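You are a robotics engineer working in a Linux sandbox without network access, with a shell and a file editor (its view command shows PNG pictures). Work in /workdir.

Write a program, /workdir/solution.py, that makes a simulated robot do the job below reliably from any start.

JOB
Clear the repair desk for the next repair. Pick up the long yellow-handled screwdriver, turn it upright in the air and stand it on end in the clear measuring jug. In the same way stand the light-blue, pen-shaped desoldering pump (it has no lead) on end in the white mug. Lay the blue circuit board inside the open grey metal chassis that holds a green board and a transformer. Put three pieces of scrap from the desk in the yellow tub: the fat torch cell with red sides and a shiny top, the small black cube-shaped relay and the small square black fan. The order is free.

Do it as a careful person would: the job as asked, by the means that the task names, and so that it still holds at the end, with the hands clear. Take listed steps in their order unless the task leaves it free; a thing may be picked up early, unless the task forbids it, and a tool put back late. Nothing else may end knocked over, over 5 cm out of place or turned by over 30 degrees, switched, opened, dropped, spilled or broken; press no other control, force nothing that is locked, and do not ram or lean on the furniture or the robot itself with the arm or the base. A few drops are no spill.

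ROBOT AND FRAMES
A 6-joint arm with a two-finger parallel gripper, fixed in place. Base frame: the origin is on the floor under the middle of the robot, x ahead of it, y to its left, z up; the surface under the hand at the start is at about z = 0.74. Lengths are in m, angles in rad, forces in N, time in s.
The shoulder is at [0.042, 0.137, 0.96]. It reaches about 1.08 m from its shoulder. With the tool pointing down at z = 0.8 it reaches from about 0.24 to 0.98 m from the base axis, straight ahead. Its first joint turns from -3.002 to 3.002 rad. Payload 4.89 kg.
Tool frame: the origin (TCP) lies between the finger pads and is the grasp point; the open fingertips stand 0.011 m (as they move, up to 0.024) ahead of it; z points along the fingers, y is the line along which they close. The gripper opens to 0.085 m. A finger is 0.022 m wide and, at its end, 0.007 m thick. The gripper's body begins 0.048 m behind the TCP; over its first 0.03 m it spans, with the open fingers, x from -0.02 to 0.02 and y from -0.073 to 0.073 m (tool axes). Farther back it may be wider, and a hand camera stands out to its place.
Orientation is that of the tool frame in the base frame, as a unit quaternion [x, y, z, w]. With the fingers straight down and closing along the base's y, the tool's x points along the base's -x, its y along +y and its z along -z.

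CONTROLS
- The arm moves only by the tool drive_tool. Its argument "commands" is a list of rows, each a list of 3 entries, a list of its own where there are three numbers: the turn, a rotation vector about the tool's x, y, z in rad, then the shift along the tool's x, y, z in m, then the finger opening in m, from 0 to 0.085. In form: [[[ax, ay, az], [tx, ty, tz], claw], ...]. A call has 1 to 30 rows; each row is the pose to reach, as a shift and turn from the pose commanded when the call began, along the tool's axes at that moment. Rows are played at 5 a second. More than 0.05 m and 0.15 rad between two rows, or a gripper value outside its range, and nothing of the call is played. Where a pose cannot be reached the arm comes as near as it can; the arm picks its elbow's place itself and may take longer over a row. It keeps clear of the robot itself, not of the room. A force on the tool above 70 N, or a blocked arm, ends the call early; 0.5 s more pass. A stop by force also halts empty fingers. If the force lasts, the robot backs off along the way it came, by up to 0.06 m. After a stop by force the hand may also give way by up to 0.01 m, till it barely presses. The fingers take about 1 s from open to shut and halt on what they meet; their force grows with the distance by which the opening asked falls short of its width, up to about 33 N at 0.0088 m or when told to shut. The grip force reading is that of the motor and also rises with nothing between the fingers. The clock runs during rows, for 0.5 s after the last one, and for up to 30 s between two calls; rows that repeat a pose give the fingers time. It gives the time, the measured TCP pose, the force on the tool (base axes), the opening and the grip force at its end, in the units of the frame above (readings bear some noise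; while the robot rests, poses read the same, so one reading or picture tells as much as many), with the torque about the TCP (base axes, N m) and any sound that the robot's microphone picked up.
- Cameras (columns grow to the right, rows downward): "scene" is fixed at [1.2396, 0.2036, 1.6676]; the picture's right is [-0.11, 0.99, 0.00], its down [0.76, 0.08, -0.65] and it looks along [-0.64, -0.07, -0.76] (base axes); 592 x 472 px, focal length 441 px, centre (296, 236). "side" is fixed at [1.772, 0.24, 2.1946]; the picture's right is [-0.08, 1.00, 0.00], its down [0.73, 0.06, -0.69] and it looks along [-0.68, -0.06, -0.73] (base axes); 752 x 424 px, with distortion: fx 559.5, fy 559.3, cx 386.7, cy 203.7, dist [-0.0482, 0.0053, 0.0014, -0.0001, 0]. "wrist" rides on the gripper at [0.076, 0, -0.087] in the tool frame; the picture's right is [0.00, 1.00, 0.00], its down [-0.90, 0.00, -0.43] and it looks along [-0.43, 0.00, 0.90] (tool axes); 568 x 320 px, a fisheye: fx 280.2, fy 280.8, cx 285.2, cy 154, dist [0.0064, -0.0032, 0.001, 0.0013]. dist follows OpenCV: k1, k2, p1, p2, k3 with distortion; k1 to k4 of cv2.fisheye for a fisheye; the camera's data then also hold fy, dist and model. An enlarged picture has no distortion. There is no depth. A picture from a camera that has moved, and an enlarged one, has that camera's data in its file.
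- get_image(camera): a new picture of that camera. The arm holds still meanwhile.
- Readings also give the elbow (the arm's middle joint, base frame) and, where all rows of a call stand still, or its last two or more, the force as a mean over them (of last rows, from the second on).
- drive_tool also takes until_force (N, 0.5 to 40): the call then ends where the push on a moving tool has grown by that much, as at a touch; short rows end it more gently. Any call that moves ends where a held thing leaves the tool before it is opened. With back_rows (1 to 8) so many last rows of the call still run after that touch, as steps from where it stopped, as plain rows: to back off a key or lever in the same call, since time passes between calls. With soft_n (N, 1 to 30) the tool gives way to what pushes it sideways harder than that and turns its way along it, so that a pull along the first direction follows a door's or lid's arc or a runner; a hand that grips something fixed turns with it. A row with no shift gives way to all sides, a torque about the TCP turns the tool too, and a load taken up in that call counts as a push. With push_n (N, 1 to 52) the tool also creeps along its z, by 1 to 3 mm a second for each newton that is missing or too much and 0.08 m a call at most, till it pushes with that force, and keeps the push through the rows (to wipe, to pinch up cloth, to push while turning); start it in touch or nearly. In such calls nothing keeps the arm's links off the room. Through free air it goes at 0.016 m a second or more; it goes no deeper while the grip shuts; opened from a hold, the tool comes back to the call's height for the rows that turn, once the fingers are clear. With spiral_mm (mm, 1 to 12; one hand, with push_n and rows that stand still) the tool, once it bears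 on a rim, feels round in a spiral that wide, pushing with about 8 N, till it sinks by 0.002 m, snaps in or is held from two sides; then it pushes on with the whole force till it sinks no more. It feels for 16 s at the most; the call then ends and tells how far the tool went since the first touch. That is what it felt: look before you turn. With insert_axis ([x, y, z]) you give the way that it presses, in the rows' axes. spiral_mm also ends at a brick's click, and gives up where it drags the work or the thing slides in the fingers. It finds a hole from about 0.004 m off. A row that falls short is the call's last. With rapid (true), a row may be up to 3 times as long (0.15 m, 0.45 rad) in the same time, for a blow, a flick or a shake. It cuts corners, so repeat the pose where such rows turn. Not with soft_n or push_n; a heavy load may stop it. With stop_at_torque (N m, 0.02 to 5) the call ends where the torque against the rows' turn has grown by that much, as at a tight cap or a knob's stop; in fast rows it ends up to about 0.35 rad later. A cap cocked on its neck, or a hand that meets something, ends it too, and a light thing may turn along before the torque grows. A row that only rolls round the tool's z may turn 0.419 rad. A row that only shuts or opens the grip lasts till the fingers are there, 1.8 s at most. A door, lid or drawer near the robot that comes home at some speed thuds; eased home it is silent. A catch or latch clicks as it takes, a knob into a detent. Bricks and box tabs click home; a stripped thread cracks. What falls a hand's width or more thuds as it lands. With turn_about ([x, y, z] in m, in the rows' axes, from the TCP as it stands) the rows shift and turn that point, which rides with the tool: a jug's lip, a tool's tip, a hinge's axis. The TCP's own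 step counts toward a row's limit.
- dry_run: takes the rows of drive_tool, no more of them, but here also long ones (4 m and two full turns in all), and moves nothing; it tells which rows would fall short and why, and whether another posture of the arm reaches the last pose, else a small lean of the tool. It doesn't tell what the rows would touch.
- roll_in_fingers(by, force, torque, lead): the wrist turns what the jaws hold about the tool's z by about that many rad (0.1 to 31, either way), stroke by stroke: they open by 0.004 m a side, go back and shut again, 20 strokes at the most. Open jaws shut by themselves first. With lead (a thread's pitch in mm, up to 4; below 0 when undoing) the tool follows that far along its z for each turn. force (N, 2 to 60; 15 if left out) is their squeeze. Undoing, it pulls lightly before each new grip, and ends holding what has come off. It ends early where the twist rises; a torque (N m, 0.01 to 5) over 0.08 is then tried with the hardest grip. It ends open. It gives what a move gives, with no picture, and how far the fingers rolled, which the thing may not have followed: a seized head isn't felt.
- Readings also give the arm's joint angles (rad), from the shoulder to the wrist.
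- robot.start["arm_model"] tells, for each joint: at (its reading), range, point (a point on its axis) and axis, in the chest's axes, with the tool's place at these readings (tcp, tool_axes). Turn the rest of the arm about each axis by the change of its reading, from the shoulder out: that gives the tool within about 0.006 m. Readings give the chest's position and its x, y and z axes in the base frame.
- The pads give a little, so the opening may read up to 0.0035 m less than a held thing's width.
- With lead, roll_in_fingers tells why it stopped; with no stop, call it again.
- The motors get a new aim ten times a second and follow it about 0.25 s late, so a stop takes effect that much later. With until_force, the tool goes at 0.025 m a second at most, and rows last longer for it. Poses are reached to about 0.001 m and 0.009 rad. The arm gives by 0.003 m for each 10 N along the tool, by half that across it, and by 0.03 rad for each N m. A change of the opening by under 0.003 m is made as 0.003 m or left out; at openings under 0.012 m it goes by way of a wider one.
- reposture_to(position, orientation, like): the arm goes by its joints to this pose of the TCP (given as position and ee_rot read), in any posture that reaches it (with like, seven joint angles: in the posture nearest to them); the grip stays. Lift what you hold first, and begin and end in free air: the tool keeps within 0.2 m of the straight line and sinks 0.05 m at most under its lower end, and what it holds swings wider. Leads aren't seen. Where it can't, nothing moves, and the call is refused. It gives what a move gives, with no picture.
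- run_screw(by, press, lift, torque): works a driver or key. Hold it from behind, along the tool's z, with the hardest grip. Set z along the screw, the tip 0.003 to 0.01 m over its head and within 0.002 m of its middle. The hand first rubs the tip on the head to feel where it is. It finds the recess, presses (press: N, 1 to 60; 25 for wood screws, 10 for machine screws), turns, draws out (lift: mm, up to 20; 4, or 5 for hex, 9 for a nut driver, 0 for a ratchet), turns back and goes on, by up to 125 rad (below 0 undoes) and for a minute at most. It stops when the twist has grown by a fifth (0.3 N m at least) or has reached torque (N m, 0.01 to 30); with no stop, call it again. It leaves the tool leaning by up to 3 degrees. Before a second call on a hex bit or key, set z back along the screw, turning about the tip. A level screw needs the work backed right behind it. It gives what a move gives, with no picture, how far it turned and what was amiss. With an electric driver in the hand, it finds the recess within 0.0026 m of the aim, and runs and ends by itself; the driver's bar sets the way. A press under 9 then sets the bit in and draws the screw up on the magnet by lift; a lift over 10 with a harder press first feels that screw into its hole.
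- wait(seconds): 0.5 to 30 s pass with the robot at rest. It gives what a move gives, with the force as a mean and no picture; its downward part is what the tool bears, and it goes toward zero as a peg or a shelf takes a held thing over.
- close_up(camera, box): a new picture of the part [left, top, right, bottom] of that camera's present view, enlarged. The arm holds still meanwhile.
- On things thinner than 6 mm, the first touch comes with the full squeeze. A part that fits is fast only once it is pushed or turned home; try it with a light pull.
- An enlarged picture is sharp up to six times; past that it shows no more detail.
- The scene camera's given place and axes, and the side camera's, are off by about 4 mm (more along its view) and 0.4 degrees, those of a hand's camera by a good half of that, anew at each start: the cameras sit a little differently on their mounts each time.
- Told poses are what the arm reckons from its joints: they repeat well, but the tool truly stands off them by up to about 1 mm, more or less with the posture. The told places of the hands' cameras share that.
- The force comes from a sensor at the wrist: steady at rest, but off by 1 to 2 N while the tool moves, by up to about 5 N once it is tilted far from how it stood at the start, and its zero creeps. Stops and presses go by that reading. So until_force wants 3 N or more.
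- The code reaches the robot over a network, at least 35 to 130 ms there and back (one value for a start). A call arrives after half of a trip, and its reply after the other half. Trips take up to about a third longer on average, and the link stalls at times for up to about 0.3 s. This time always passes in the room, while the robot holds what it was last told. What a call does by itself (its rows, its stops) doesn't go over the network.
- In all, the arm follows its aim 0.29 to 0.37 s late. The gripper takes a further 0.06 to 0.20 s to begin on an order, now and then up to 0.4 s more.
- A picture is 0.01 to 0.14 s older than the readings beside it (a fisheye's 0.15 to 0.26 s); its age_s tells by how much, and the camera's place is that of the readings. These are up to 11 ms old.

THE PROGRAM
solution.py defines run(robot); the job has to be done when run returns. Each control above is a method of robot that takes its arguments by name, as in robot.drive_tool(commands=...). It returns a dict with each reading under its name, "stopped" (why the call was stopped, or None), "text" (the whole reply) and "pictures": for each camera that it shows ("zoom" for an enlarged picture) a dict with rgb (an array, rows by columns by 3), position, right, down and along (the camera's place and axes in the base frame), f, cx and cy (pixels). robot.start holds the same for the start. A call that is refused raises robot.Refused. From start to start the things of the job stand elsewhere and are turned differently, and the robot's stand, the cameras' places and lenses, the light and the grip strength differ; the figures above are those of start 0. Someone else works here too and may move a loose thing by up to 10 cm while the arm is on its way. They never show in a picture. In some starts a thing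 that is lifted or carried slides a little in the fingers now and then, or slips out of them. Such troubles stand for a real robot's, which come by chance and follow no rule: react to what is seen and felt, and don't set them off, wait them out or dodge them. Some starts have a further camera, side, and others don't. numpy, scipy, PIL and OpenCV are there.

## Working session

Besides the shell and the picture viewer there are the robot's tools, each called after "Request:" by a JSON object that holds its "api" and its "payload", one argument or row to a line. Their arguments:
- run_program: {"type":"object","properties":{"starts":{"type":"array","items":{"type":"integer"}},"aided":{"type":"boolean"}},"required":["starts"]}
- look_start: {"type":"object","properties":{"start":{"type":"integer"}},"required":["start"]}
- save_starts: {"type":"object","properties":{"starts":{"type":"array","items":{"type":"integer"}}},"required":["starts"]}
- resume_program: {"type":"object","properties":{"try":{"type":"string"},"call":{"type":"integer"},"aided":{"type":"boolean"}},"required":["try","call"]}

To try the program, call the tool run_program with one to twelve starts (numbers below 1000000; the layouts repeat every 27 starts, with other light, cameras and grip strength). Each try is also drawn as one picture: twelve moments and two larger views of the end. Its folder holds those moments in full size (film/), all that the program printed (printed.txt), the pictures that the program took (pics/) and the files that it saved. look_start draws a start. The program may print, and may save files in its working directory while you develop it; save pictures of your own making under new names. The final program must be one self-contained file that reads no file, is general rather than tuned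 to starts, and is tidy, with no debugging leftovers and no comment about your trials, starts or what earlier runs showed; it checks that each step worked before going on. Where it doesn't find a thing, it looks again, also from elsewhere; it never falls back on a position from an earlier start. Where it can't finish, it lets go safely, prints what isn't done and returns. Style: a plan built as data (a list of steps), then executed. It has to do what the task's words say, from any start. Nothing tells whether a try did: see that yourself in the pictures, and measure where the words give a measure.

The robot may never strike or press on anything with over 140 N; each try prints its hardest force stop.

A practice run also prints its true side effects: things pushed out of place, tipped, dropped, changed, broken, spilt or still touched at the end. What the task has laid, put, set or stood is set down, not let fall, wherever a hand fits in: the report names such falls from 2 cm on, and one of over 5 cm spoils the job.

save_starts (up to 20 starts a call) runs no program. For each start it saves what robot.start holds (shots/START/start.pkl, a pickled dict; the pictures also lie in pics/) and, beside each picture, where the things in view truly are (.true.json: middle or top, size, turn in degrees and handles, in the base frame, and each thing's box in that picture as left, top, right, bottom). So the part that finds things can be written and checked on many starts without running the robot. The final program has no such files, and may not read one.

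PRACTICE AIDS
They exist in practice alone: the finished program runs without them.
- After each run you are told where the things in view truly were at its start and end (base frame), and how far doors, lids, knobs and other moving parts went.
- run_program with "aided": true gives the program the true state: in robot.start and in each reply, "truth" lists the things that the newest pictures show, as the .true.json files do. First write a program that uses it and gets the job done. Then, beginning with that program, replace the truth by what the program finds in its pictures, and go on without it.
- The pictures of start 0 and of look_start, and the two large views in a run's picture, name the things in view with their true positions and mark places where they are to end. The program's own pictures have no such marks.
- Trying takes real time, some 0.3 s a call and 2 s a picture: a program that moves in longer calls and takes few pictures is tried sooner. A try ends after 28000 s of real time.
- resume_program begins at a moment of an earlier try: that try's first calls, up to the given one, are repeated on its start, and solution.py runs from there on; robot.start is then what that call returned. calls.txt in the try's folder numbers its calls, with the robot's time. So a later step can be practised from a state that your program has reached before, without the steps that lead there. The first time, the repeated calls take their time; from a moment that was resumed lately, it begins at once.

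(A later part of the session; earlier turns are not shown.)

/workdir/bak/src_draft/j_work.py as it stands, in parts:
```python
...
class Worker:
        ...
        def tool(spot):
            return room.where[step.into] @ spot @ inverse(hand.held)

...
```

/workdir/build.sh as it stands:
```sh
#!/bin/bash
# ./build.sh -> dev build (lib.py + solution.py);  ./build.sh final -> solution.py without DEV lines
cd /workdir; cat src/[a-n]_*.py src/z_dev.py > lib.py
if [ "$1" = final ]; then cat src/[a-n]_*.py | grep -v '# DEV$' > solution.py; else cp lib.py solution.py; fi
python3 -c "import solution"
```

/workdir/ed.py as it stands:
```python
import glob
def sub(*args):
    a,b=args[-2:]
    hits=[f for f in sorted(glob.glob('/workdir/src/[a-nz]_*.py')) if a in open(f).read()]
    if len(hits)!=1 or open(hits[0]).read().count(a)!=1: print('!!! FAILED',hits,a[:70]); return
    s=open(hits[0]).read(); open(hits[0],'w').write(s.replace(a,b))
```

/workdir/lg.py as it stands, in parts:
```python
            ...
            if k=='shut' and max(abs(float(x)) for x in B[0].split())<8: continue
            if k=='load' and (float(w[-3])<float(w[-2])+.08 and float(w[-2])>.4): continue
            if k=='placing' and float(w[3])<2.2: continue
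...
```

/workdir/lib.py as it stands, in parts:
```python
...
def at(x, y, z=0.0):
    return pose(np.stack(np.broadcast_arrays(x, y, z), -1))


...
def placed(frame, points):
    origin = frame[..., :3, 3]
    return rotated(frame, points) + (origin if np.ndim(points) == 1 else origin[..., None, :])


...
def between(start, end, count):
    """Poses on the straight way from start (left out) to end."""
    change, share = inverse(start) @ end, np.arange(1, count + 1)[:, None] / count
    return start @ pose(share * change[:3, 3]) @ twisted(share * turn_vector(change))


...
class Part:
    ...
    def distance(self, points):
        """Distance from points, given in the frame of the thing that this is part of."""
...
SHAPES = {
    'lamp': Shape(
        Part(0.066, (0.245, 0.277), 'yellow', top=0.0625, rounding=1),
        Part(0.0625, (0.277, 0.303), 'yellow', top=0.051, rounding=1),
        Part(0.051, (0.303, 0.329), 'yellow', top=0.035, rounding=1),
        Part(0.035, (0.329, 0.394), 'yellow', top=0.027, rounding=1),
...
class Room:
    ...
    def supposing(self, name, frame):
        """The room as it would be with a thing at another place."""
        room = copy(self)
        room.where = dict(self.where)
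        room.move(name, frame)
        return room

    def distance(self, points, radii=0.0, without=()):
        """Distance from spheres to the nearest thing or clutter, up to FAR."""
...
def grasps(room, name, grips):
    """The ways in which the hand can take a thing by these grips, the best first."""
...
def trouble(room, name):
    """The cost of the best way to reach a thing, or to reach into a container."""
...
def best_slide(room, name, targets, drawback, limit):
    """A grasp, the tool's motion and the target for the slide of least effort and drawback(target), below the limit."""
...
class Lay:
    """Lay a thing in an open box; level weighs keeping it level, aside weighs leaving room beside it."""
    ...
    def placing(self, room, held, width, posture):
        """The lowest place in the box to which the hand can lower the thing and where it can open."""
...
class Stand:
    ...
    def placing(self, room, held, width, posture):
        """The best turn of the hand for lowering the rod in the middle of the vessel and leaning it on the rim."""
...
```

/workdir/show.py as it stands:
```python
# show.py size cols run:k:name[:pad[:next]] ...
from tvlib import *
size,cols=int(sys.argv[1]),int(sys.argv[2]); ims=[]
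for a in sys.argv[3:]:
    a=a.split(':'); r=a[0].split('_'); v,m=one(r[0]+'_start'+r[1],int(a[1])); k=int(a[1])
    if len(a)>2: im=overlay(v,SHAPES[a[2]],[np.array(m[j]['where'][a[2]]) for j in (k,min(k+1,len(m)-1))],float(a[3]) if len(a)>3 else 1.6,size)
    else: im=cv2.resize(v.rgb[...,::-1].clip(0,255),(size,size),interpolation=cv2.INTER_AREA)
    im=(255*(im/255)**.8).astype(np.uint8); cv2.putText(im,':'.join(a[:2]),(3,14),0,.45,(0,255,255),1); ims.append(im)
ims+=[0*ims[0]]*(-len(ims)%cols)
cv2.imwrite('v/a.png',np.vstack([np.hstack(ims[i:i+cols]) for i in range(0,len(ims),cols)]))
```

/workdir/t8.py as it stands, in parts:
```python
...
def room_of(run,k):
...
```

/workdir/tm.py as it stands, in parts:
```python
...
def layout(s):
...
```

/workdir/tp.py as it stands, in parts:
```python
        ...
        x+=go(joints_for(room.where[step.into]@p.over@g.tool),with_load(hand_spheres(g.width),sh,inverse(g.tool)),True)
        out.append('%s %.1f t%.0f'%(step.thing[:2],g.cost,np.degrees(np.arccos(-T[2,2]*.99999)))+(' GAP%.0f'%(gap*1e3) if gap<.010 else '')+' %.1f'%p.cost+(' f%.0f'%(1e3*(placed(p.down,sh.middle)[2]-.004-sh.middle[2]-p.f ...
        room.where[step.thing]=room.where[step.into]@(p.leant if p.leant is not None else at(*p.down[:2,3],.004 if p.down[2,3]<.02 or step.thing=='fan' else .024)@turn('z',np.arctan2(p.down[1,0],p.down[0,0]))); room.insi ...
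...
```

Request:
{"api": "run_program", "payload": {
  "starts": [121,126,128,130,131,132,109,118],
  "aided": true
}}

```text
start 121: the program ran to its end; ended at 431 s after 194 calls; force stops 0; side effects: none; picture: runs/024_start121/film.png
truly, at the start (base frame, m): red torch cell middle [0.285, 0.354, 0.771], turned -177.0 degrees; flat cell tub middle [0.694, 0.173, 0.78], turned -43.0 degrees; blunt flat screwdriver middle [0.223, 0.312, 0.75], turned -54.0 degrees; jug top [0.638, 0.381, 0.744], turned -45.0 degrees; desoldering pump middle [0.022, 0.405, 0.75], turned -54.0 degrees; test mug top [0.297, 0.129, 0.747], turned 25.0 degrees; circuit board middle [0.835, 0.291, 0.747], turned 27.0 degrees; open receiver chassis middle [0.496, 0.069, 0.772], turned -138.0 degrees; relay middle [0.697, 0.58, 0.752], turned 75.0 degrees; salvaged fan middle [0.962, 0.459, 0.75], turned 179.0 degrees; measuring jug middle [0.648, 0.371, 0.812], turned -45.0 degrees; remote tester power switch middle [0.52, 0.393, 0.771], turned to -0.0 degrees (shut 0.0, open 44.0); remote tester middle [0.544, 0.438, 0.777], turned -70.0 degrees; stubby screwdriver middle [0.488, 0.346, 0.756], turned -35.0 degrees; pliers middle [0.412, 0.305, 0.748], turned -45.0 degrees; open-backed remote power button middle [0.406, 0.446, 0.764], slid to -0.0 (shut 0.0, open 0.003)
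truly, at the end (base frame, m): red torch cell middle [0.664, 0.201, 0.775], turned -4.0 degrees; flat cell tub middle [0.694, 0.173, 0.78], turned -43.0 degrees; blunt flat screwdriver middle [0.645, 0.376, 0.83], turned 169.0 degrees; jug top [0.638, 0.381, 0.744], turned -45.0 degrees; desoldering pump middle [0.294, 0.146, 0.825], turned -73.0 degrees; test mug top [0.297, 0.129, 0.747], turned 25.0 degrees; circuit board middle [0.42, 0.062, 0.752], turned -57.0 degrees; open receiver chassis middle [0.496, 0.069, 0.772], turned -137.0 degrees; relay middle [0.709, 0.178, 0.776], turned 47.0 degrees; salvaged fan middle [0.696, 0.164, 0.754], turned 51.0 degrees; yellow clamp lamp top switch middle [0.869, 0.113, 1.153], turned to -0.0 degrees (shut 0.0, open 44.0)
truly, parts that move: remote tester power switch turns from 0 (shut) to 44 (open) degrees: -0 at the start, -0 to -0 on the way, -0 at the end; open-backed remote power button slides from 0 (shut) to 3 (open) mm: -0 at the start, -0 to -0 on the way, -0 at the end; yellow clamp lamp top switch turns from 0 (shut) to 44 (open) degrees: -0 at the start, -0 to -0 on the way, -0 at the end; capacitor tester test button slides from 0 (shut) to 3 (open) mm: -0 at the start, -0 to -0 on the way, -0 at the end; bench power supply power switch turns from 0 (shut) to 44 (open) degrees: -0 at the start, -0 to -0 on the way, -0 at the end; bench power supply voltage knob turns from -90 (shut) to 90 (open) degrees: -90 at the start, -90 to -90 on the way, -90 at the end; second salvaged fan rotor turns from 0 (shut) to 360 (open) degrees: -0 at the start, -0 to -0 on the way, 0 at the end; capacitor discharger discharge button slides from 0 (shut) to 3 (open) mm: -0 at the start, -0 to -0 on the way, -0 at the end

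start 126: the program ran to its end; ended at 396 s after 177 calls; force stops 0; side effects: none; picture: runs/024_start126/film.png
truly, at the start (base frame, m): red torch cell middle [0.276, -0.084, 0.771], turned 98.0 degrees; flat cell tub middle [0.805, -0.348, 0.78], turned 0.0 degrees; blunt flat screwdriver middle [0.369, 0.01, 0.75], turned 180.0 degrees; jug top [0.721, -0.182, 0.744], turned -90.0 degrees; desoldering pump middle [0.317, 0.23, 0.75], turned 65.0 degrees; test mug top [0.361, -0.076, 0.747], turned 11.0 degrees; circuit board middle [1.0, -0.341, 0.747], turned 34.0 degrees; open receiver chassis middle [0.332, -0.276, 0.772], turned -2.0 degrees; relay middle [0.916, -0.244, 0.752], turned 163.0 degrees; salvaged fan middle [0.904, -0.158, 0.75], turned 96.0 degrees; remote tester power switch middle [0.646, -0.09, 0.771], turned to -0.0 degrees (shut 0.0, open 44.0); stubby screwdriver middle [0.59, -0.1, 0.756], turned -80.0 degrees; pliers middle [0.507, -0.076, 0.748], turned -90.0 degrees; test mug middle [0.379, -0.073, 0.787], turned 11.0 degrees; remote tester middle [0.695, -0.075, 0.777], turned -115.0 degrees; measuring jug middle [0.721, -0.196, 0.812], turned -90.0 degrees
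truly, at the end (base frame, m): red torch cell middle [0.766, -0.35, 0.791], turned 119.0 degrees; flat cell tub middle [0.804, -0.348, 0.78], turned 0.0 degrees; blunt flat screwdriver middle [0.686, -0.2, 0.844], turned 32.0 degrees; jug top [0.721, -0.182, 0.744], turned -90.0 degrees; desoldering pump middle [0.342, -0.058, 0.837], turned -48.0 degrees; test mug top [0.36, -0.076, 0.747], turned 10.0 degrees; circuit board middle [0.395, -0.32, 0.752], turned 177.0 degrees; open receiver chassis middle [0.332, -0.276, 0.772], turned -2.0 degrees; relay middle [0.811, -0.349, 0.776], turned 120.0 degrees; salvaged fan middle [0.813, -0.346, 0.754], turned -176.0 degrees
truly, parts that move: remote tester power switch turns from 0 (shut) to 44 (open) degrees: -0 at the start, -0 to -0 on the way, -0 at the end; yellow clamp lamp top switch turns from 0 (shut) to 44 (open) degrees: -0 at the start, -0 to -0 on the way, -0 at the end; capacitor tester test button slides from 0 (shut) to 3 (open) mm: -0 at the start, -0 to -0 on the way, -0 at the end; bench power supply power switch turns from 0 (shut) to 44 (open) degrees: -0 at the start, -0 to -0 on the way, -0 at the end; bench power supply voltage knob turns from -90 (shut) to 90 (open) degrees: -90 at the start, -90 to -90 on the way, -90 at the end; open-backed remote power button slides from 0 (shut) to 3 (open) mm: -0 at the start, -0 to -0 on the way, -0 at the end; second salvaged fan rotor turns from 0 (shut) to 360 (open) degrees: -0 at the start, -0.3 to -0 on the way, -0.3 at the end; capacitor discharger discharge button slides from 0 (shut) to 3 (open) mm: -0 at the start, -0 to -0 on the way, -0 at the end

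start 128: the program ran to its end; ended at 401 s after 176 calls; force stops 0; side effects: none; picture: runs/024_start128/film.png
truly, at the start (base frame, m): red torch cell middle [0.132, 0.655, 0.771], turned -17.0 degrees; flat cell tub middle [0.653, 0.288, 0.78], turned 41.0 degrees; blunt flat screwdriver middle [0.161, 0.487, 0.75], turned 144.0 degrees; jug top [0.603, 0.487, 0.744], turned -45.0 degrees; desoldering pump middle [0.038, 0.38, 0.75], turned 132.0 degrees; circuit board middle [0.824, 0.31, 0.747], turned -146.0 degrees; open receiver chassis middle [0.453, 0.124, 0.772], turned -153.0 degrees; relay middle [0.701, 0.721, 0.752], turned -83.0 degrees; salvaged fan middle [0.692, 0.6, 0.75], turned -31.0 degrees; yellow penlight cell middle [0.256, 0.588, 0.759], turned -107.0 degrees; relay middle [0.247, 0.7, 0.752], turned -25.0 degrees; open-backed remote middle [0.304, 0.573, 0.751], turned -107.0 degrees
truly, at the end (base frame, m): red torch cell middle [0.623, 0.263, 0.775], turned 28.0 degrees; flat cell tub middle [0.653, 0.288, 0.78], turned 41.0 degrees; blunt flat screwdriver middle [0.643, 0.486, 0.844], turned -174.0 degrees; jug top [0.603, 0.487, 0.744], turned -45.0 degrees; desoldering pump middle [0.223, 0.278, 0.837], turned 24.0 degrees; test mug top [0.248, 0.282, 0.747], turned -21.0 degrees; circuit board middle [0.536, 0.104, 0.761], turned -153.0 degrees; open receiver chassis middle [0.453, 0.124, 0.772], turned -153.0 degrees; relay middle [0.66, 0.306, 0.776], turned -103.0 degrees; salvaged fan middle [0.66, 0.292, 0.754], turned 41.0 degrees
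truly, parts that move: capacitor tester test button slides from 0 (shut) to 3 (open) mm: -0 at the start, -0 to -0 on the way, -0 at the end; yellow clamp lamp top switch turns from 0 (shut) to 44 (open) degrees: -0 at the start, -0 to -0 on the way, -0 at the end; second salvaged fan rotor turns from 0 (shut) to 360 (open) degrees: 0 at the start, 0 to 0 on the way, -0 at the end; remote tester power switch turns from 0 (shut) to 44 (open) degrees: -0 at the start, -0 to -0 on the way, -0 at the end; capacitor discharger discharge button slides from 0 (shut) to 3 (open) mm: -0 at the start, -0 to -0 on the way, -0 at the end; open-backed remote power button slides from 0 (shut) to 3 (open) mm: -0 at the start, -0 to -0 on the way, -0 at the end; repair desk right drawer slides from 0 (shut) to 390 (open) mm: 0 at the start, 0 to 0 on the way, 0 at the end

start 130: the program ran to its end; ended at 443 s after 197 calls; force stops 0; side effects: none; picture: runs/024_start130/film.png
truly, at the start (base frame, m): red torch cell middle [0.049, 0.474, 0.771], turned 105.0 degrees; flat cell tub middle [0.714, 0.161, 0.78], turned 166.0 degrees; blunt flat screwdriver middle [0.254, 0.268, 0.75], turned -135.0 degrees; jug top [0.638, 0.381, 0.744], turned -45.0 degrees; desoldering pump middle [0.003, 0.377, 0.75], turned -49.0 degrees; test mug top [0.302, 0.204, 0.747], turned -48.0 degrees; circuit board middle [0.851, 0.357, 0.747], turned 180.0 degrees; open receiver chassis middle [0.518, -0.058, 0.772], turned 136.0 degrees; relay middle [0.75, 0.508, 0.752], turned 94.0 degrees; salvaged fan middle [0.972, 0.464, 0.75], turned 119.0 degrees; test mug middle [0.314, 0.191, 0.787], turned -48.0 degrees; yellow clamp lamp top switch middle [0.869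, 0.113, 1.153], turned to -0.0 degrees (shut 0.0, open 44.0); pliers middle [0.412, 0.305, 0.748], turned -45.0 degrees; stubby screwdriver middle [0.488, 0.346, 0.756], turned -35.0 degrees; measuring jug middle [0.648, 0.371, 0.812], turned -45.0 degrees; remote tester power switch middle [0.52, 0.393, 0.771], turned to -0.0 degrees (shut 0.0, open 44.0)
truly, at the end (base frame, m): red torch cell middle [0.724, 0.149, 0.795], turned -63.0 degrees; flat cell tub middle [0.714, 0.161, 0.78], turned 166.0 degrees; blunt flat screwdriver middle [0.655, 0.415, 0.843], turned -119.0 degrees; jug top [0.638, 0.381, 0.744], turned -45.0 degrees; desoldering pump middle [0.308, 0.231, 0.836], turned -110.0 degrees; test mug top [0.301, 0.206, 0.747], turned -51.0 degrees; circuit board middle [0.507, 0.03, 0.751], turned 140.0 degrees; open receiver chassis middle [0.518, -0.058, 0.772], turned 136.0 degrees; relay middle [0.683, 0.161, 0.776], turned -39.0 degrees; salvaged fan middle [0.709, 0.173, 0.754], turned 171.0 degrees; yellow clamp lamp top switch middle [0.869, 0.113, 1.153], turned to -0.0 degrees (shut 0.0, open 44.0)
truly, parts that move: yellow clamp lamp top switch turns from 0 (shut) to 44 (open) degrees: -0 at the start, -0 to -0 on the way, -0 at the end; remote tester power switch turns from 0 (shut) to 44 (open) degrees: -0 at the start, -0 to -0 on the way, -0 at the end; capacitor tester test button slides from 0 (shut) to 3 (open) mm: -0 at the start, -0 to -0 on the way, -0 at the end; bench power supply power switch turns from 0 (shut) to 44 (open) degrees: -0 at the start, -0 to -0 on the way, -0 at the end; bench power supply voltage knob turns from -90 (shut) to 90 (open) degrees: -90 at the start, -90 to -90 on the way, -90 at the end; second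 salvaged fan rotor turns from 0 (shut) to 360 (open) degrees: -0 at the start, -0 to -0 on the way, 0 at the end; repair desk right drawer slides from 0 (shut) to 390 (open) mm: 0 at the start, 0 to 0 on the way, 0 at the end; open-backed remote power button slides from 0 (shut) to 3 (open) mm: -0 at the start, -0 to -0 on the way, -0 at the end

start 131: the program ran to its end; ended at 469 s after 200 calls; force stops 0; side effects: none; picture: runs/024_start131/film.png
truly, at the start (base frame, m): red torch cell middle [0.444, -0.041, 0.771], turned -27.0 degrees; flat cell tub middle [0.627, -0.265, 0.78], turned 170.0 degrees; blunt flat screwdriver middle [0.403, 0.303, 0.75], turned 103.0 degrees; jug top [0.721, -0.082, 0.744], turned -90.0 degrees; desoldering pump middle [0.262, 0.176, 0.75], turned -99.0 degrees; test mug top [0.351, 0.012, 0.747], turned -148.0 degrees; circuit board middle [0.859, -0.239, 0.747], turned 144.0 degrees; open receiver chassis middle [0.374, -0.269, 0.772], turned 0.0 degrees; relay middle [0.869, 0.048, 0.752], turned -8.0 degrees; salvaged fan middle [0.997, -0.284, 0.75], turned -176.0 degrees; yellow clamp lamp top switch middle [0.695, -0.435, 1.153], turned to -0.0 degrees (shut 0.0, open 44.0); ring choke middle [0.472, -0.409, 0.747], turned 94.0 degrees; speaker driver middle [0.605, -0.447, 0.757], turned -129.0 degrees; thick copper wire spool middle [0.523, -0.517, 0.77], turned -41.0 degrees; measuring jug middle [0.721, -0.096, 0.812], turned -90.0 degrees; medium capacitor middle [0.611, -0.541, 0.76], turned 46.0 degrees
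truly, at the end (base frame, m): red torch cell middle [0.665, -0.272, 0.775], turned -146.0 degrees; flat cell tub middle [0.627, -0.265, 0.78], turned 170.0 degrees; blunt flat screwdriver middle [0.729, -0.081, 0.83], turned 170.0 degrees; jug top [0.72, -0.082, 0.744], turned -90.0 degrees; desoldering pump middle [0.345, 0.029, 0.824], turned -69.0 degrees; circuit board middle [0.445, -0.319, 0.751], turned -87.0 degrees; open receiver chassis middle [0.374, -0.269, 0.772], turned 0.0 degrees; relay middle [0.612, -0.227, 0.755], turned -8.0 degrees; salvaged fan middle [0.617, -0.279, 0.754], turned 171.0 degrees; yellow clamp lamp top switch middle [0.695, -0.435, 1.153], turned to -0.0 degrees (shut 0.0, open 44.0)
truly, parts that move: yellow clamp lamp top switch turns from 0 (shut) to 44 (open) degrees: -0 at the start, -0 to -0 on the way, -0 at the end; capacitor tester test button slides from 0 (shut) to 3 (open) mm: -0 at the start, -0 to -0 on the way, -0 at the end; bench power supply power switch turns from 0 (shut) to 44 (open) degrees: -0 at the start, -0 to -0 on the way, -0 at the end; bench power supply voltage knob turns from -90 (shut) to 90 (open) degrees: -90 at the start, -90 to -90 on the way, -90 at the end; remote tester power switch turns from 0 (shut) to 44 (open) degrees: -0 at the start, -0 to -0 on the way, -0 at the end; second salvaged fan rotor turns from 0 (shut) to 360 (open) degrees: -0 at the start, -0 to -0 on the way, 0 at the end; open-backed remote power button slides from 0 (shut) to 3 (open) mm: -0 at the start, -0 to -0 on the way, -0 at the end; capacitor discharger discharge button slides from 0 (shut) to 3 (open) mm: -0 at the start, -0 to -0 on the way, -0 at the end

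start 132: the program ran to its end; ended at 424 s after 191 calls; force stops 0; side effects: none; picture: runs/024_start132/film.png
truly, at the start (base frame, m): red torch cell middle [0.042, 0.424, 0.771], turned 50.0 degrees; flat cell tub middle [0.714, 0.205, 0.78], turned -45.0 degrees; blunt flat screwdriver middle [0.212, 0.236, 0.75], turned -145.0 degrees; jug top [0.638, 0.381, 0.744], turned -45.0 degrees; desoldering pump middle [0.17, 0.415, 0.75], turned 9.0 degrees; test mug top [0.262, 0.16, 0.747], turned -44.0 degrees; circuit board middle [0.852, 0.243, 0.747], turned -179.0 degrees; open receiver chassis middle [0.52, 0.084, 0.772], turned -130.0 degrees; relay middle [0.768, 0.483, 0.752], turned -146.0 degrees; salvaged fan middle [0.967, 0.454, 0.75], turned -61.0 degrees; yellow clamp lamp top switch middle [0.869, 0.113, 1.153], turned to -0.0 degrees (shut 0.0, open 44.0); ring choke middle [0.693, -0.026, 0.747], turned 139.0 degrees; thick copper wire spool middle [0.806, -0.066, 0.77], turned 4.0 degrees
truly, at the end (base frame, m): red torch cell middle [0.689, 0.237, 0.775], turned 163.0 degrees; flat cell tub middle [0.714, 0.205, 0.78], turned -45.0 degrees; blunt flat screwdriver middle [0.678, 0.376, 0.844], turned 167.0 degrees; jug top [0.638, 0.381, 0.744], turned -45.0 degrees; desoldering pump middle [0.26, 0.177, 0.824], turned -93.0 degrees; circuit board middle [0.438, 0.065, 0.751], turned 52.0 degrees; open receiver chassis middle [0.52, 0.084, 0.772], turned -130.0 degrees; relay middle [0.711, 0.188, 0.776], turned -126.0 degrees; salvaged fan middle [0.72, 0.197, 0.754], turned -46.0 degrees; yellow clamp lamp top switch middle [0.869, 0.113, 1.153], turned to -0.0 degrees (shut 0.0, open 44.0)
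truly, parts that move: yellow clamp lamp top switch turns from 0 (shut) to 44 (open) degrees: -0 at the start, -0 to -0 on the way, -0 at the end; capacitor tester test button slides from 0 (shut) to 3 (open) mm: -0 at the start, -0 to -0 on the way, -0 at the end; bench power supply power switch turns from 0 (shut) to 44 (open) degrees: -0 at the start, -0 to -0 on the way, -0 at the end; bench power supply voltage knob turns from -90 (shut) to 90 (open) degrees: -90 at the start, -90 to -90 on the way, -90 at the end; remote tester power switch turns from 0 (shut) to 44 (open) degrees: -0 at the start, -0 to -0 on the way, -0 at the end; second salvaged fan rotor turns from 0 (shut) to 360 (open) degrees: -0 at the start, -0.3 to -0 on the way, -0.3 at the end; repair desk right drawer slides from 0 (shut) to 390 (open) mm: 0 at the start, 0 to 0 on the way, 0 at the end; open-backed remote power button slides from 0 (shut) to 3 (open) mm: -0 at the start, -0 to -0 on the way, -0 at the end

start 109: the program ran to its end; ended at 454 s after 192 calls; force stops 0; side effects: none; picture: runs/024_start109/film.png
truly, at the start (base frame, m): red torch cell middle [0.427, -0.296, 0.771], turned -52.0 degrees; flat cell tub middle [0.291, -0.734, 0.78], turned 152.0 degrees; blunt flat screwdriver middle [0.392, -0.221, 0.75], turned -154.0 degrees; jug top [0.452, -0.638, 0.744], turned -135.0 degrees; desoldering pump middle [0.549, -0.102, 0.75], turned 160.0 degrees; test mug top [0.187, -0.281, 0.747], turned -9.0 degrees; circuit board middle [0.242, -0.918, 0.747], turned -164.0 degrees; open receiver chassis middle [0.124, -0.527, 0.772], turned -127.0 degrees; relay middle [0.399, -0.925, 0.752], turned 158.0 degrees; salvaged fan middle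 [0.515, -0.741, 0.75], turned -89.0 degrees; yellow penlight cell middle [0.552, -0.291, 0.759], turned 163.0 degrees; open-backed remote middle [0.537, -0.339, 0.751], turned 163.0 degrees; open-backed remote power button middle [0.517, -0.406, 0.764], slid to -0.0 (shut 0.0, open 0.003); relay middle [0.665, -0.283, 0.752], turned -115.0 degrees; reservoir capacitor middle [0.626, -0.435, 0.765], turned -135.0 degrees; large capacitor middle [0.672, -0.403, 0.762], turned -135.0 degrees
truly, at the end (base frame, m): red torch cell middle [0.314, -0.724, 0.795], turned -132.0 degrees; flat cell tub middle [0.291, -0.734, 0.78], turned 152.0 degrees; blunt flat screwdriver middle [0.446, -0.643, 0.83], turned 56.0 degrees; jug top [0.452, -0.638, 0.744], turned -135.0 degrees; desoldering pump middle [0.162, -0.276, 0.836], turned -7.0 degrees; circuit board middle [0.172, -0.544, 0.764], turned -145.0 degrees; open receiver chassis middle [0.124, -0.527, 0.772], turned -127.0 degrees; relay middle [0.271, -0.719, 0.776], turned 80.0 degrees; salvaged fan middle [0.281, -0.736, 0.754], turned -28.0 degrees
truly, parts that move: open-backed remote power button slides from 0 (shut) to 3 (open) mm: -0 at the start, -0 to -0 on the way, -0 at the end; capacitor tester test button slides from 0 (shut) to 3 (open) mm: -0 at the start, -0 to -0 on the way, -0 at the end; bench power supply power switch turns from 0 (shut) to 44 (open) degrees: -0 at the start, -0 to -0 on the way, -0 at the end; yellow clamp lamp top switch turns from 0 (shut) to 44 (open) degrees: -0 at the start, -0 to -0 on the way, -0 at the end; second salvaged fan rotor turns from 0 (shut) to 360 (open) degrees: 0 at the start, 0 to 0 on the way, -0 at the end; remote tester power switch turns from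 0 (shut) to 44 (open) degrees: -0 at the start, -0 to -0 on the way, -0 at the end; capacitor discharger discharge button slides from 0 (shut) to 3 (open) mm: -0 at the start, -0 to -0 on the way, -0 at the end

start 118: the program ran to its end; ended at 403 s after 177 calls; force stops 0; side effects: none; picture: runs/024_start118/film.png
truly, at the start (base frame, m): red torch cell middle [0.39, -0.141, 0.771], turned 77.0 degrees; flat cell tub middle [0.278, -0.739, 0.78], turned -104.0 degrees; blunt flat screwdriver middle [0.339, -0.254, 0.75], turned 135.0 degrees; jug top [0.452, -0.638, 0.744], turned -135.0 degrees; desoldering pump middle [0.51, -0.03, 0.75], turned 33.0 degrees; test mug top [0.17, -0.276, 0.747], turned 46.0 degrees; circuit board middle [0.248, -0.937, 0.747], turned 48.0 degrees; open receiver chassis middle [0.106, -0.544, 0.772], turned -46.0 degrees; relay middle [0.499, -0.925, 0.752], turned -148.0 degrees; salvaged fan middle [0.6, -0.751, 0.75], turned -137.0 degrees; circuit board middle [-0.194, -0.77, 0.747], turned -45.0 degrees; yellow clamp lamp top switch middle [0.184, -0.869, 1.153], turned to -0.0 degrees (shut 0.0, open 44.0); thick copper wire spool middle [0.005, -0.806, 0.77], turned -86.0 degrees; tied wire bundle middle [-0.133, -0.897, 0.747], turned -96.0 degrees; tied wire bundle middle [-0.055, -0.927, 0.747], turned -4.0 degrees; ring choke middle [0.045, -0.693, 0.747], turned 49.0 degrees
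truly, at the end (base frame, m): red torch cell middle [0.26, -0.775, 0.775], turned 31.0 degrees; flat cell tub middle [0.278, -0.739, 0.78], turned -104.0 degrees; blunt flat screwdriver middle [0.46, -0.641, 0.83], turned 153.0 degrees; jug top [0.452, -0.638, 0.744], turned -135.0 degrees; desoldering pump middle [0.153, -0.275, 0.825], turned 3.0 degrees; test mug top [0.17, -0.276, 0.747], turned 46.0 degrees; circuit board middle [0.113, -0.624, 0.751], turned 134.0 degrees; open receiver chassis middle [0.106, -0.544, 0.772], turned -46.0 degrees; relay middle [0.296, -0.734, 0.776], turned -82.0 degrees; salvaged fan middle [0.286, -0.733, 0.754], turned -105.0 degrees; test mug middle [0.182, -0.263, 0.787], turned 46.0 degrees; pliers middle [0.376, -0.412, 0.748], turned -135.0 degrees; stubby screwdriver middle [0.417, -0.488, 0.756], turned -125.0 degrees; open-backed remote power button middle [0.517, -0.406, 0.764], slid to -0.0 (shut 0.0, open 0.003); open-backed remote middle [0.537, -0.339, 0.751], turned 163.0 degrees; yellow penlight cell middle [0.552, -0.291, 0.759], turned 163.0 degrees
truly, parts that move: yellow clamp lamp top switch turns from 0 (shut) to 44 (open) degrees: -0 at the start, -0 to -0 on the way, -0 at the end; capacitor tester test button slides from 0 (shut) to 3 (open) mm: -0 at the start, -0 to -0 on the way, -0 at the end; bench power supply power switch turns from 0 (shut) to 44 (open) degrees: -0 at the start, -0 to -0 on the way, -0 at the end; remote tester power switch turns from 0 (shut) to 44 (open) degrees: -0 at the start, -0 to -0 on the way, -0 at the end; second salvaged fan rotor turns from 0 (shut) to 360 (open) degrees: -0 at the start, -0 to 0.2 on the way, 0.2 at the end; capacitor discharger discharge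 button slides from 0 (shut) to 3 (open) mm: -0 at the start, -0 to -0 on the way, -0 at the end; repair desk right drawer slides from 0 (shut) to 390 (open) mm: 0 at the start, 0 to 0 on the way, 0 at the end; open-backed remote power button slides from 0 (shut) to 3 (open) mm: -0 at the start, -0 to -0 on the way, -0 at the end
```

```bash
cd /workdir; sed -i "s/if k=='load' and (float(w\[-3\])<float(w\[-2\])+.08 and float(w\[-2\])>.4): continue/if k=='load' and float(w[-3])>.42 and max(abs(float(x)) for x in B[0].split())<4 and max(abs(float(x)) for x in B[1].split())<.08: continue\n            if k=='cabinet' and float(w[-2])>.4: continue/" lg.py; python3 lg.py 024 | cut -c1-150
```

```text
== 024_start109 lean 0.100 bo154 fa204 ce257 re306 sc366 pu445
#52 near jug 1 [[[.450 -.637] .491]]
#60 track jug [2] [-1.505 -2.302] .399
#62 track jug [1] [-1.009 -7.1] .509
#68 track pump [1] [1.363 -1.658] .006
#68 SETBACK 387.4 the pump has been moved
== 024_start118 lean 0.100 bo133 fa181 ce239 re293 sc347 pu402
#-1 stop 4.3 the arm fell short [-.200 -.400 .200] [-.142 -.762 1.177] .085
#52 near jug 1 [[[.450 -.638] .500] [[.288 -.710] .234]]
== 024_start121 lean 0.100 bo147 fa204 ce260 re312 sc372 pu426
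#15 cand fan [[[.960 .457] .360]]
#19 track board [1] [7.1 -4.3] .139
#19 SETBACK 90.4 the board has been moved
#58 near jug 1 [[[.637 .380] .493]]
#66 load screwdriver [-4.1 .182 3.9] [.002 -.016 .007] .586 .428 .024
== 024_start126 lean 0.100 bo124 fa174 ce228 re272 sc334 pu390
#52 near jug 1 [[[.723 -.180] .484] [[.801 -.271] .217]]
== 024_start128 lean 0.100 bo126 fa183 ce236 re285 sc340 pu394
#15 cand lamp [[[.839 .223] .342] [[.544 .748] .151]]
#53 near jug 1 [[[.603 .486] .493]]
#65 grasp [.000 .000 -1.000] .043 .726 None
== 024_start130 lean 0.100 bo117 fa172 ce236 re288 sc344 pu437
#22 track chassis [1] [-.529 -2.906] .427
#40 load cell [1.626 -.615 7.9] [.017 -.001 -.004] .453 .349 .033
#54 grasp [.100 .000 -.995] .047 .506 2.790
#61 track jug [1] [3.5 -1.574] .398
#62 track jug [1] [.137 -5.4] .703
#70 stop 381.6 row 17: the held thing left the tool [-1.300 -2.000 1.400] [.068 .441 .993] .000
#70 SETBACK 383.2 the pump slipped out of the fingers
#80 track mug [2] [-1.578 -5.4] .347
== 024_start131 lean 0.100 bo122 fa203 ce290 re346 sc404 pu462
#26 grasp [.475 -.140 -.869] .071 2.808 1.474
#26 SLIDE fan 1.995 .114 [-.040 .021]
#29 slid [.200 -.900 .100]
#40 track cell [1] [-3.4 -3.5] .260
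#40 SETBACK 230.5 the cell has been moved
#50 done? cell .426 [-.039 .002 .000] [.005 .026 1.000]
#56 load relay [-1.404 .703 4.3] [-.025 -.021 -.048] .545 .436 .030
#60 near jug 1 [[[.720 -.079] .495]]
#79 track mug [2] [2.730 -1.699] .361
== 024_start132 lean 0.100 bo121 fa177 ce234 re281 sc358 pu417
#23 down .008 [-1.300 -.600 -.200]
#50 track tub [1] [1.959 5.1] .597
#56 track screwdriver [1] [-.220 -.053] .016
#56 SETBACK 301.6 the screwdriver has been moved
#77 track mug [2] [-.534 -.951] .325
```

```bash
cd /workdir && grep -h 'done? board' runs/024_start109/log.txt runs/024_start128/log.txt | cut -c1-120; grep -h -E 'placing' runs/024_start109/log.txt | head -2;  python3 show.py 380 3 024_109:23:chassis:1.0 024_128:23:chassis:1.0 024_126:41:tub:1.2 024_109:-1 024_128:-1 024_126:-1
```

```text
78 #24 done? board 0.671 [-0.018 0.046 0.016] [0.072 -0.149 0.986]
56 #25 done? board 0.669 [-0.064 0.053 0.016] [0.018 -0.318 0.948]
59 #21 placing 1.321 [-0.022 0.035 0.022] [0.034 -0.231 0.972] 0.014 [0.470 0.028 -0.882]
86 #30 placing 1.140 [0.008 0.002 0.026] [0.243 0.048 0.969] 0.004 [-0.007 -0.028 -1.000]
```

View /workdir/v/a.png

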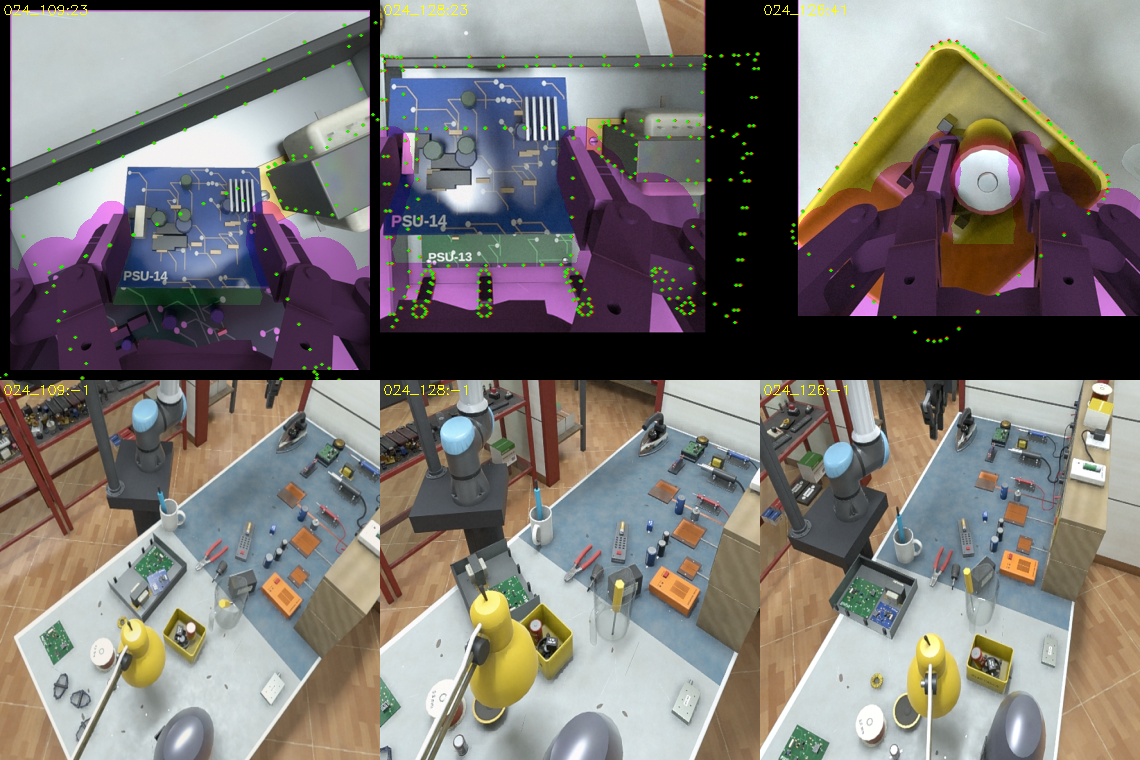

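```bash
cd /workdir && cat > tmp.py <<'E'
from ed import sub
sub("LEAN = 0.1\n","LEAN = 0.29\n")
sub("""            cost = (30 * fall + 40 * np.maximum(fall - 0.016, 0) + 300 * np.maximum(-low, 0)
                    + 2 * self.level * (1 - spots[:, 2, 2])
""","""            unsupported = np.clip(room.distance((frame @ spots)[:, :3, 3], without=(self.thing,)), 0, fall)
            cost = (30 * fall + 40 * np.maximum(fall - 0.016, 0) + 300 * np.maximum(-low, 0)
                    + self.level * (2 - 2 * spots[:, 2, 2] + 6 * unsupported)
""")
sub("Lay('board', 'chassis', level=3.0)","Lay('board', 'chassis', level=6.0)")
sub("max(placing.cost - 1.7, 0)","max(placing.cost - 1.8, 0)")
E
python3 tmp.py; ./build.sh; sed -i "s|if p.leant is None else '')+x|if p.leant is None else '')+(' @%d,%d t%d'%(*(1e3*p.down[:2,3]),np.degrees(np.arccos(p.down[2,2]))))*(step.thing=='board')+x|" tp.py
(OMP_NUM_THREADS=1 python3 tp.py all0 > o1.txt 2>&1 & OMP_NUM_THREADS=1 python3 tp.py all1 > o2.txt 2>&1; wait); sort -n o1.txt o2.txt | sed 's/ 0\./ ./g'
```

```text
Still running in the background as job /tmp/bash_jobs.1000/047e4d725049 (pid 7461).
```

```bash
cat /tmp/bash_jobs.1000/047e4d725049/stdout /tmp/bash_jobs.1000/047e4d725049/stderr
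```

```text
0 T0.1 bo .4 t14 1.0 f-4 @67,-50 t0 17s; fa .8 t57 1.4 f15 26s; ce .0 t0 1.9 f9; re .0 t0 2.0 f24; sc .0 t46 .1; pu .0 t40 .2
1 T0.2 bo 1.8 t43 1.3 f2 @67,-44 t10 28s; fa .2 t7 1.4 f21; ce .0 t0 1.2 f1; re .6 t29 GAP8 1.5 f16; sc .0 t46 .1; pu .0 t40 .2
2 T0.1 bo .4 t29 GAP10 .9 f-3 @56,-45 t4 29s; fa .0 t7 1.3 f16; ce .0 t0 1.8 f10; re .2 t7 1.8 f23; sc .0 t46 .1; pu .0 t46 .1
3 T0.1 bo .1 t21 1.2 f-4 @56,-47 t5; fa .0 t0 1.6 f22; ce .0 t0 1.8 f9; re .6 t50 2.0 f21 31s; sc .8 t11 1.0; pu .1 t29 .1
4 T1.0 bo .0 t0 .9 f-6 @62,-46 t0; fa .1 t14 1.4 f13; ce .1 t14 1.8 f7; re .3 t29 1.8 f19; sc .0 t46 .1; pu .0 t46 .1
5 T0.4 bo .3 t29 1.1 f-2 @58,-46 t2 20s; fa .5 t21 1.5 f17; ce .1 t21 1.8 f13; re .0 t7 1.7 f18; sc .0 t46 .1; pu .9 t11 .2
6 T0.3 bo .9 t43 1.5 f1 @70,-44 t9 22s; fa .3 t29 1.4 f17 SLIDE(fan .8 t-0.81 90mm); ce .0 t0 1.8 f9; re .6 t8 1.7 f24; sc .0 t46 .1; pu .0 t46 .2
7 T0.5 bo 1.5 t43 GAP4 1.3 f4 @54,-48 t5; fa .2 t21 1.3 f18; ce .0 t0 1.9 f9; re .5 t21 1.8 f21; sc .1 t52 .2; pu .0 t40 .2
8 T0.4 bo .0 t7 1.6 f11 @1,-41 t9; fa .7 t29 GAP7 1.4 f17; ce .1 t14 1.8 f11; re .1 t14 1.7 f21; sc .0 t46 .1; pu .0 t46 .1
9 T0.5 bo .1 t7 1.1 f-3 @58,-46 t4; fa .1 t14 1.4 f21; ce .0 t0 1.8 f9; re .6 t8 1.7 f24; sc .0 t46 .1; pu .2 t23 .2
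10 T0.4 bo 1.0 t50 1.5 f7 @4,-42 t5 27s; fa .4 t4 1.6 f23; ce .0 t7 1.9 f9; re .7 t29 GAP4 1.8 f21; sc .0 t46 .1; pu .3 t17 .2
11 T0.4 bo .2 t29 1.8 f14 @-19,10 t6 12s; fa .0 t7 1.4 f21; ce .0 t0 1.8 f9; re .0 t0 1.7 f18; sc 2.2 t24 .2; pu .0 t46 .2
12 T0.9 bo .7 t22 .9 f-8 @73,-46 t0; fa .1 t14 1.4 f19; ce .0 t0 1.8 f9; re .1 t0 2.2 f28; sc .0 t46 .1; pu .0 t40 .2
13 T0.1 bo .1 t14 1.1 f-9 @70,-46 t5; fa .3 t29 1.5 f17; ce .0 t0 1.7 f8; re .0 t7 1.7 f21; sc .0 t46 .1; pu .0 t40 .2
14 T0.4 bo .5 t29 1.8 f14 @-77,9 t3; fa .1 t14 1.5 f19; ce .0 t0 1.9 f9; re .3 t29 1.8 f22; sc .3 t11 .3 SLIDE(screwdriver .0 t-1.00 90mm); pu .7 t6 .2
15 T0.7 bo .0 t0 1.0 f-6 @59,-48 t2; fa .1 t14 1.5 f20 SLIDE(fan .5 t-0.88 90mm) 13s; ce .0 t0 1.8 f9; re .0 t0 1.7 f23; sc .0 t40 .2; pu .0 t46 .2
16 T0.1 bo .1 t21 .8 f-8 @64,-48 t0; fa .1 t14 1.6 f20; ce .0 t0 1.8 f9; re 1.1 t21 GAP3 2.1 f23 14s; sc .2 t23 .1; pu .3 t11 .2
17 T1.2 bo .1 t14 1.5 f-7 @60,-49 t6; fa .6 t22 1.6 f12 12s; ce .0 t0 1.3 f2; re 1.7 t30 GAP7 1.6 f22; sc .0 t46 .1; pu .1 t23 .2
18 T0.0 bo .8 t29 GAP7 1.1 f-2 @67,-46 t2 12s; fa .0 t0 1.2 f21; ce .6 t14 1.9 f9; re .1 t0 1.7 f24; sc .0 t46 .1; pu .8 t11 .3
19 T0.1 bo .4 t7 GAP9 .8 f-5 @69,-45 t1; fa .2 t21 1.2 f18 SLIDE(fan .6 t-0.73 89mm) 15s; ce .0 t7 1.8 f9; re .2 t7 1.8 f24; sc .0 t46 .1; pu .0 t46 .1
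20 T0.0 bo 1.1 t36 1.0 f-0 @62,-43 t5; fa .0 t0 1.6 f22; ce .0 t0 1.8 f9; re .1 t21 1.8 f20; sc .0 t34 .1; pu .6 t0 .2
21 T0.0 bo .8 t43 1.3 f1 @65,-41 t10 20s; fa 1.0 t7 1.7 f20 SLIDE(fan .7 t-0.93 90mm); ce .0 t0 1.1 f0; re .0 t0 1.7 f16; sc .0 t46 .2
22 T0.4 bo .2 t7 .9 f-8 @62,-45 t0; fa .5 t29 1.4 f18; ce .0 t0 1.4 f3; re .0 t0 1.5 f16; sc .0 t46 .1; pu .0 t46 .2
23 T0.1 bo .3 t14 .8 f-5 @65,-50 t1 14s; fa .1 t21 1.5 f19 SLIDE(fan .1 t-0.93 45mm) 15s; ce .0 t0 1.6 f9; re .1 t14 1.6 f17; sc .0 t46 .1; pu .0 t46 .1
24 T0.1 bo .7 t36 1.6 f12 @-3,15 t8; fa .7 t29 1.7 f22; ce .0 t0 1.9 f9; re .0 t7 1.8 f22; sc .0 t46 .1; pu .0 t40 .2
25 T3.8 bo .0 t0 1.2 f1 @52,-48 t3; **fan no grasp; ce .0 t0 1.5 f2; re .5 t15 1.9 f20; BACK SLIDE(tub .3 t-0.99 20mm); sc .0 t46 .1; pu .0 t46 .1
26 T0.1 bo .6 t36 .9 f-1 @57,-45 t5 18s; fa .1 t14 1.3 f14; ce .0 t0 1.2 f1; re 1.0 t21 GAP3 1.5 f18; sc 1.0 t6 GAP9 1.4; pu 1.0 t6 1.8
```

```bash
cd /workdir && cat > t10.py <<'E'
from tm import *
for room in (layout(25),room_of('019_start106',25)[0]):
  n='tub'; c=trouble(room,n); F=room.where[n]
  H=grasps(room,n,SHAPES[n].slides); print(len(H),{tuple(h.tool[:2,3].round(2)//.03) for h in H[:30]}, np.round([h.cost for h in H[::10]],1))
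  for d in (.06,.09,.12,.15):
    o=''
    for a in np.radians(np.arange(80,170,7)):
        T=at(d*np.cos(a),d*np.sin(a))@F; sw=placed(between(F,T,6),SHAPES[n].skin)
        lim=next((l for l in (.7,1,1.3,1.6,2,2.5,3,9) if best_slide(room,n,[T],lambda f:0,l)),0)
        o+=' %s+%.1f(%d)'%(lim,trouble(room.supposing(n,T),n),(room.distance(sw,without=(n,))<.008).sum())
    print(d,o)
E
OMP_NUM_THREADS=1 python3 t10.py
```

```text
138 {(np.float64(0.0), np.float64(1.0)), (np.float64(2.0), np.float64(0.0)), (np.float64(0.0), np.float64(-2.0))} [0.5 0.9 1.1 1.3 1.3 1.5 1.5 1.6 1.7 1.8 2.  2.1 2.4 8.5]
0.06  0+1.3(111) 0+1.3(84) 0+1.4(51) 0.7+1.4(7) 1+1.5(20) 1+1.6(26) 1.3+1.7(37) 1.3+1.9(37) 1+2.0(26) 1+2.2(15) 0.7+2.4(10) 0+2.6(33) 0+2.9(71)
0.09  0+1.4(186) 0+1.1(163) 0+0.8(123) 1.3+0.6(38) 1.6+0.7(50) 2+0.8(61) 2+0.8(69) 2+1.0(71) 2+1.1(62) 1.6+1.3(44) 1.3+1.4(36) 0+1.7(49) 0+1.9(87)
0.12  0+1.5(243) 0+1.1(223) 0+0.7(184) 2+0.4(60) 2+0.2(62) 2+0.2(67) 2.5+0.3(81) 2.5+0.3(87) 2+0.4(75) 2.5+0.5(56) 2.5+0.7(44) 0+0.9(54) 0+1.1(86)
0.15  0+1.3(276) 0+0.8(249) 0+0.5(185) 2.5+0.2(77) 2+0.1(60) 2+0.0(59) 2+0.0(67) 2.5+0.0(86) 0+0.1(86) 0+0.1(48) 0+0.2(41) 0+0.3(58) 0+0.4(99)
142 {(np.float64(0.0), np.float64(1.0)), (np.float64(0.0), np.float64(-2.0)), (np.float64(2.0), np.float64(0.0))} [0.5 0.9 1.1 1.2 1.3 1.4 1.5 1.6 1.6 1.7 1.8 1.9 2.1 4.2 9. ]
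0.06  0+1.3(114) 0+1.3(86) 0+1.4(59) 0.7+1.4(7) 1+1.5(21) 1+1.6(28) 1.3+1.7(37) 1.3+1.8(35) 1+2.0(26) 1+2.1(13) 0.7+2.3(7) 0+2.6(24) 0+2.8(58)
0.09  0+1.4(183) 0+1.0(162) 0+0.8(128) 1.3+0.6(31) 1.6+0.7(46) 1.6+0.7(63) 2+0.8(69) 2+0.9(71) 1.6+1.1(56) 1.3+1.2(43) 1.3+1.4(34) 0+1.6(33) 0+1.8(54)
0.12  0+1.5(241) 0+1.0(218) 0+0.7(189) 2+0.4(58) 2+0.2(63) 2+0.2(69) 2+0.3(82) 2.5+0.3(86) 2+0.4(74) 2.5+0.5(55) 2.5+0.6(34) 0+0.8(28) 0+1.0(35)
0.15  0+1.3(270) 0+0.8(240) 0+0.4(183) 2.5+0.2(79) 2+0.1(60) 2+0.0(60) 2+0.0(67) 2.5+0.0(85) 9+0.1(84) 0+0.1(46) 0+0.2(29) 0+0.3(23) 0+0.4(32)
```

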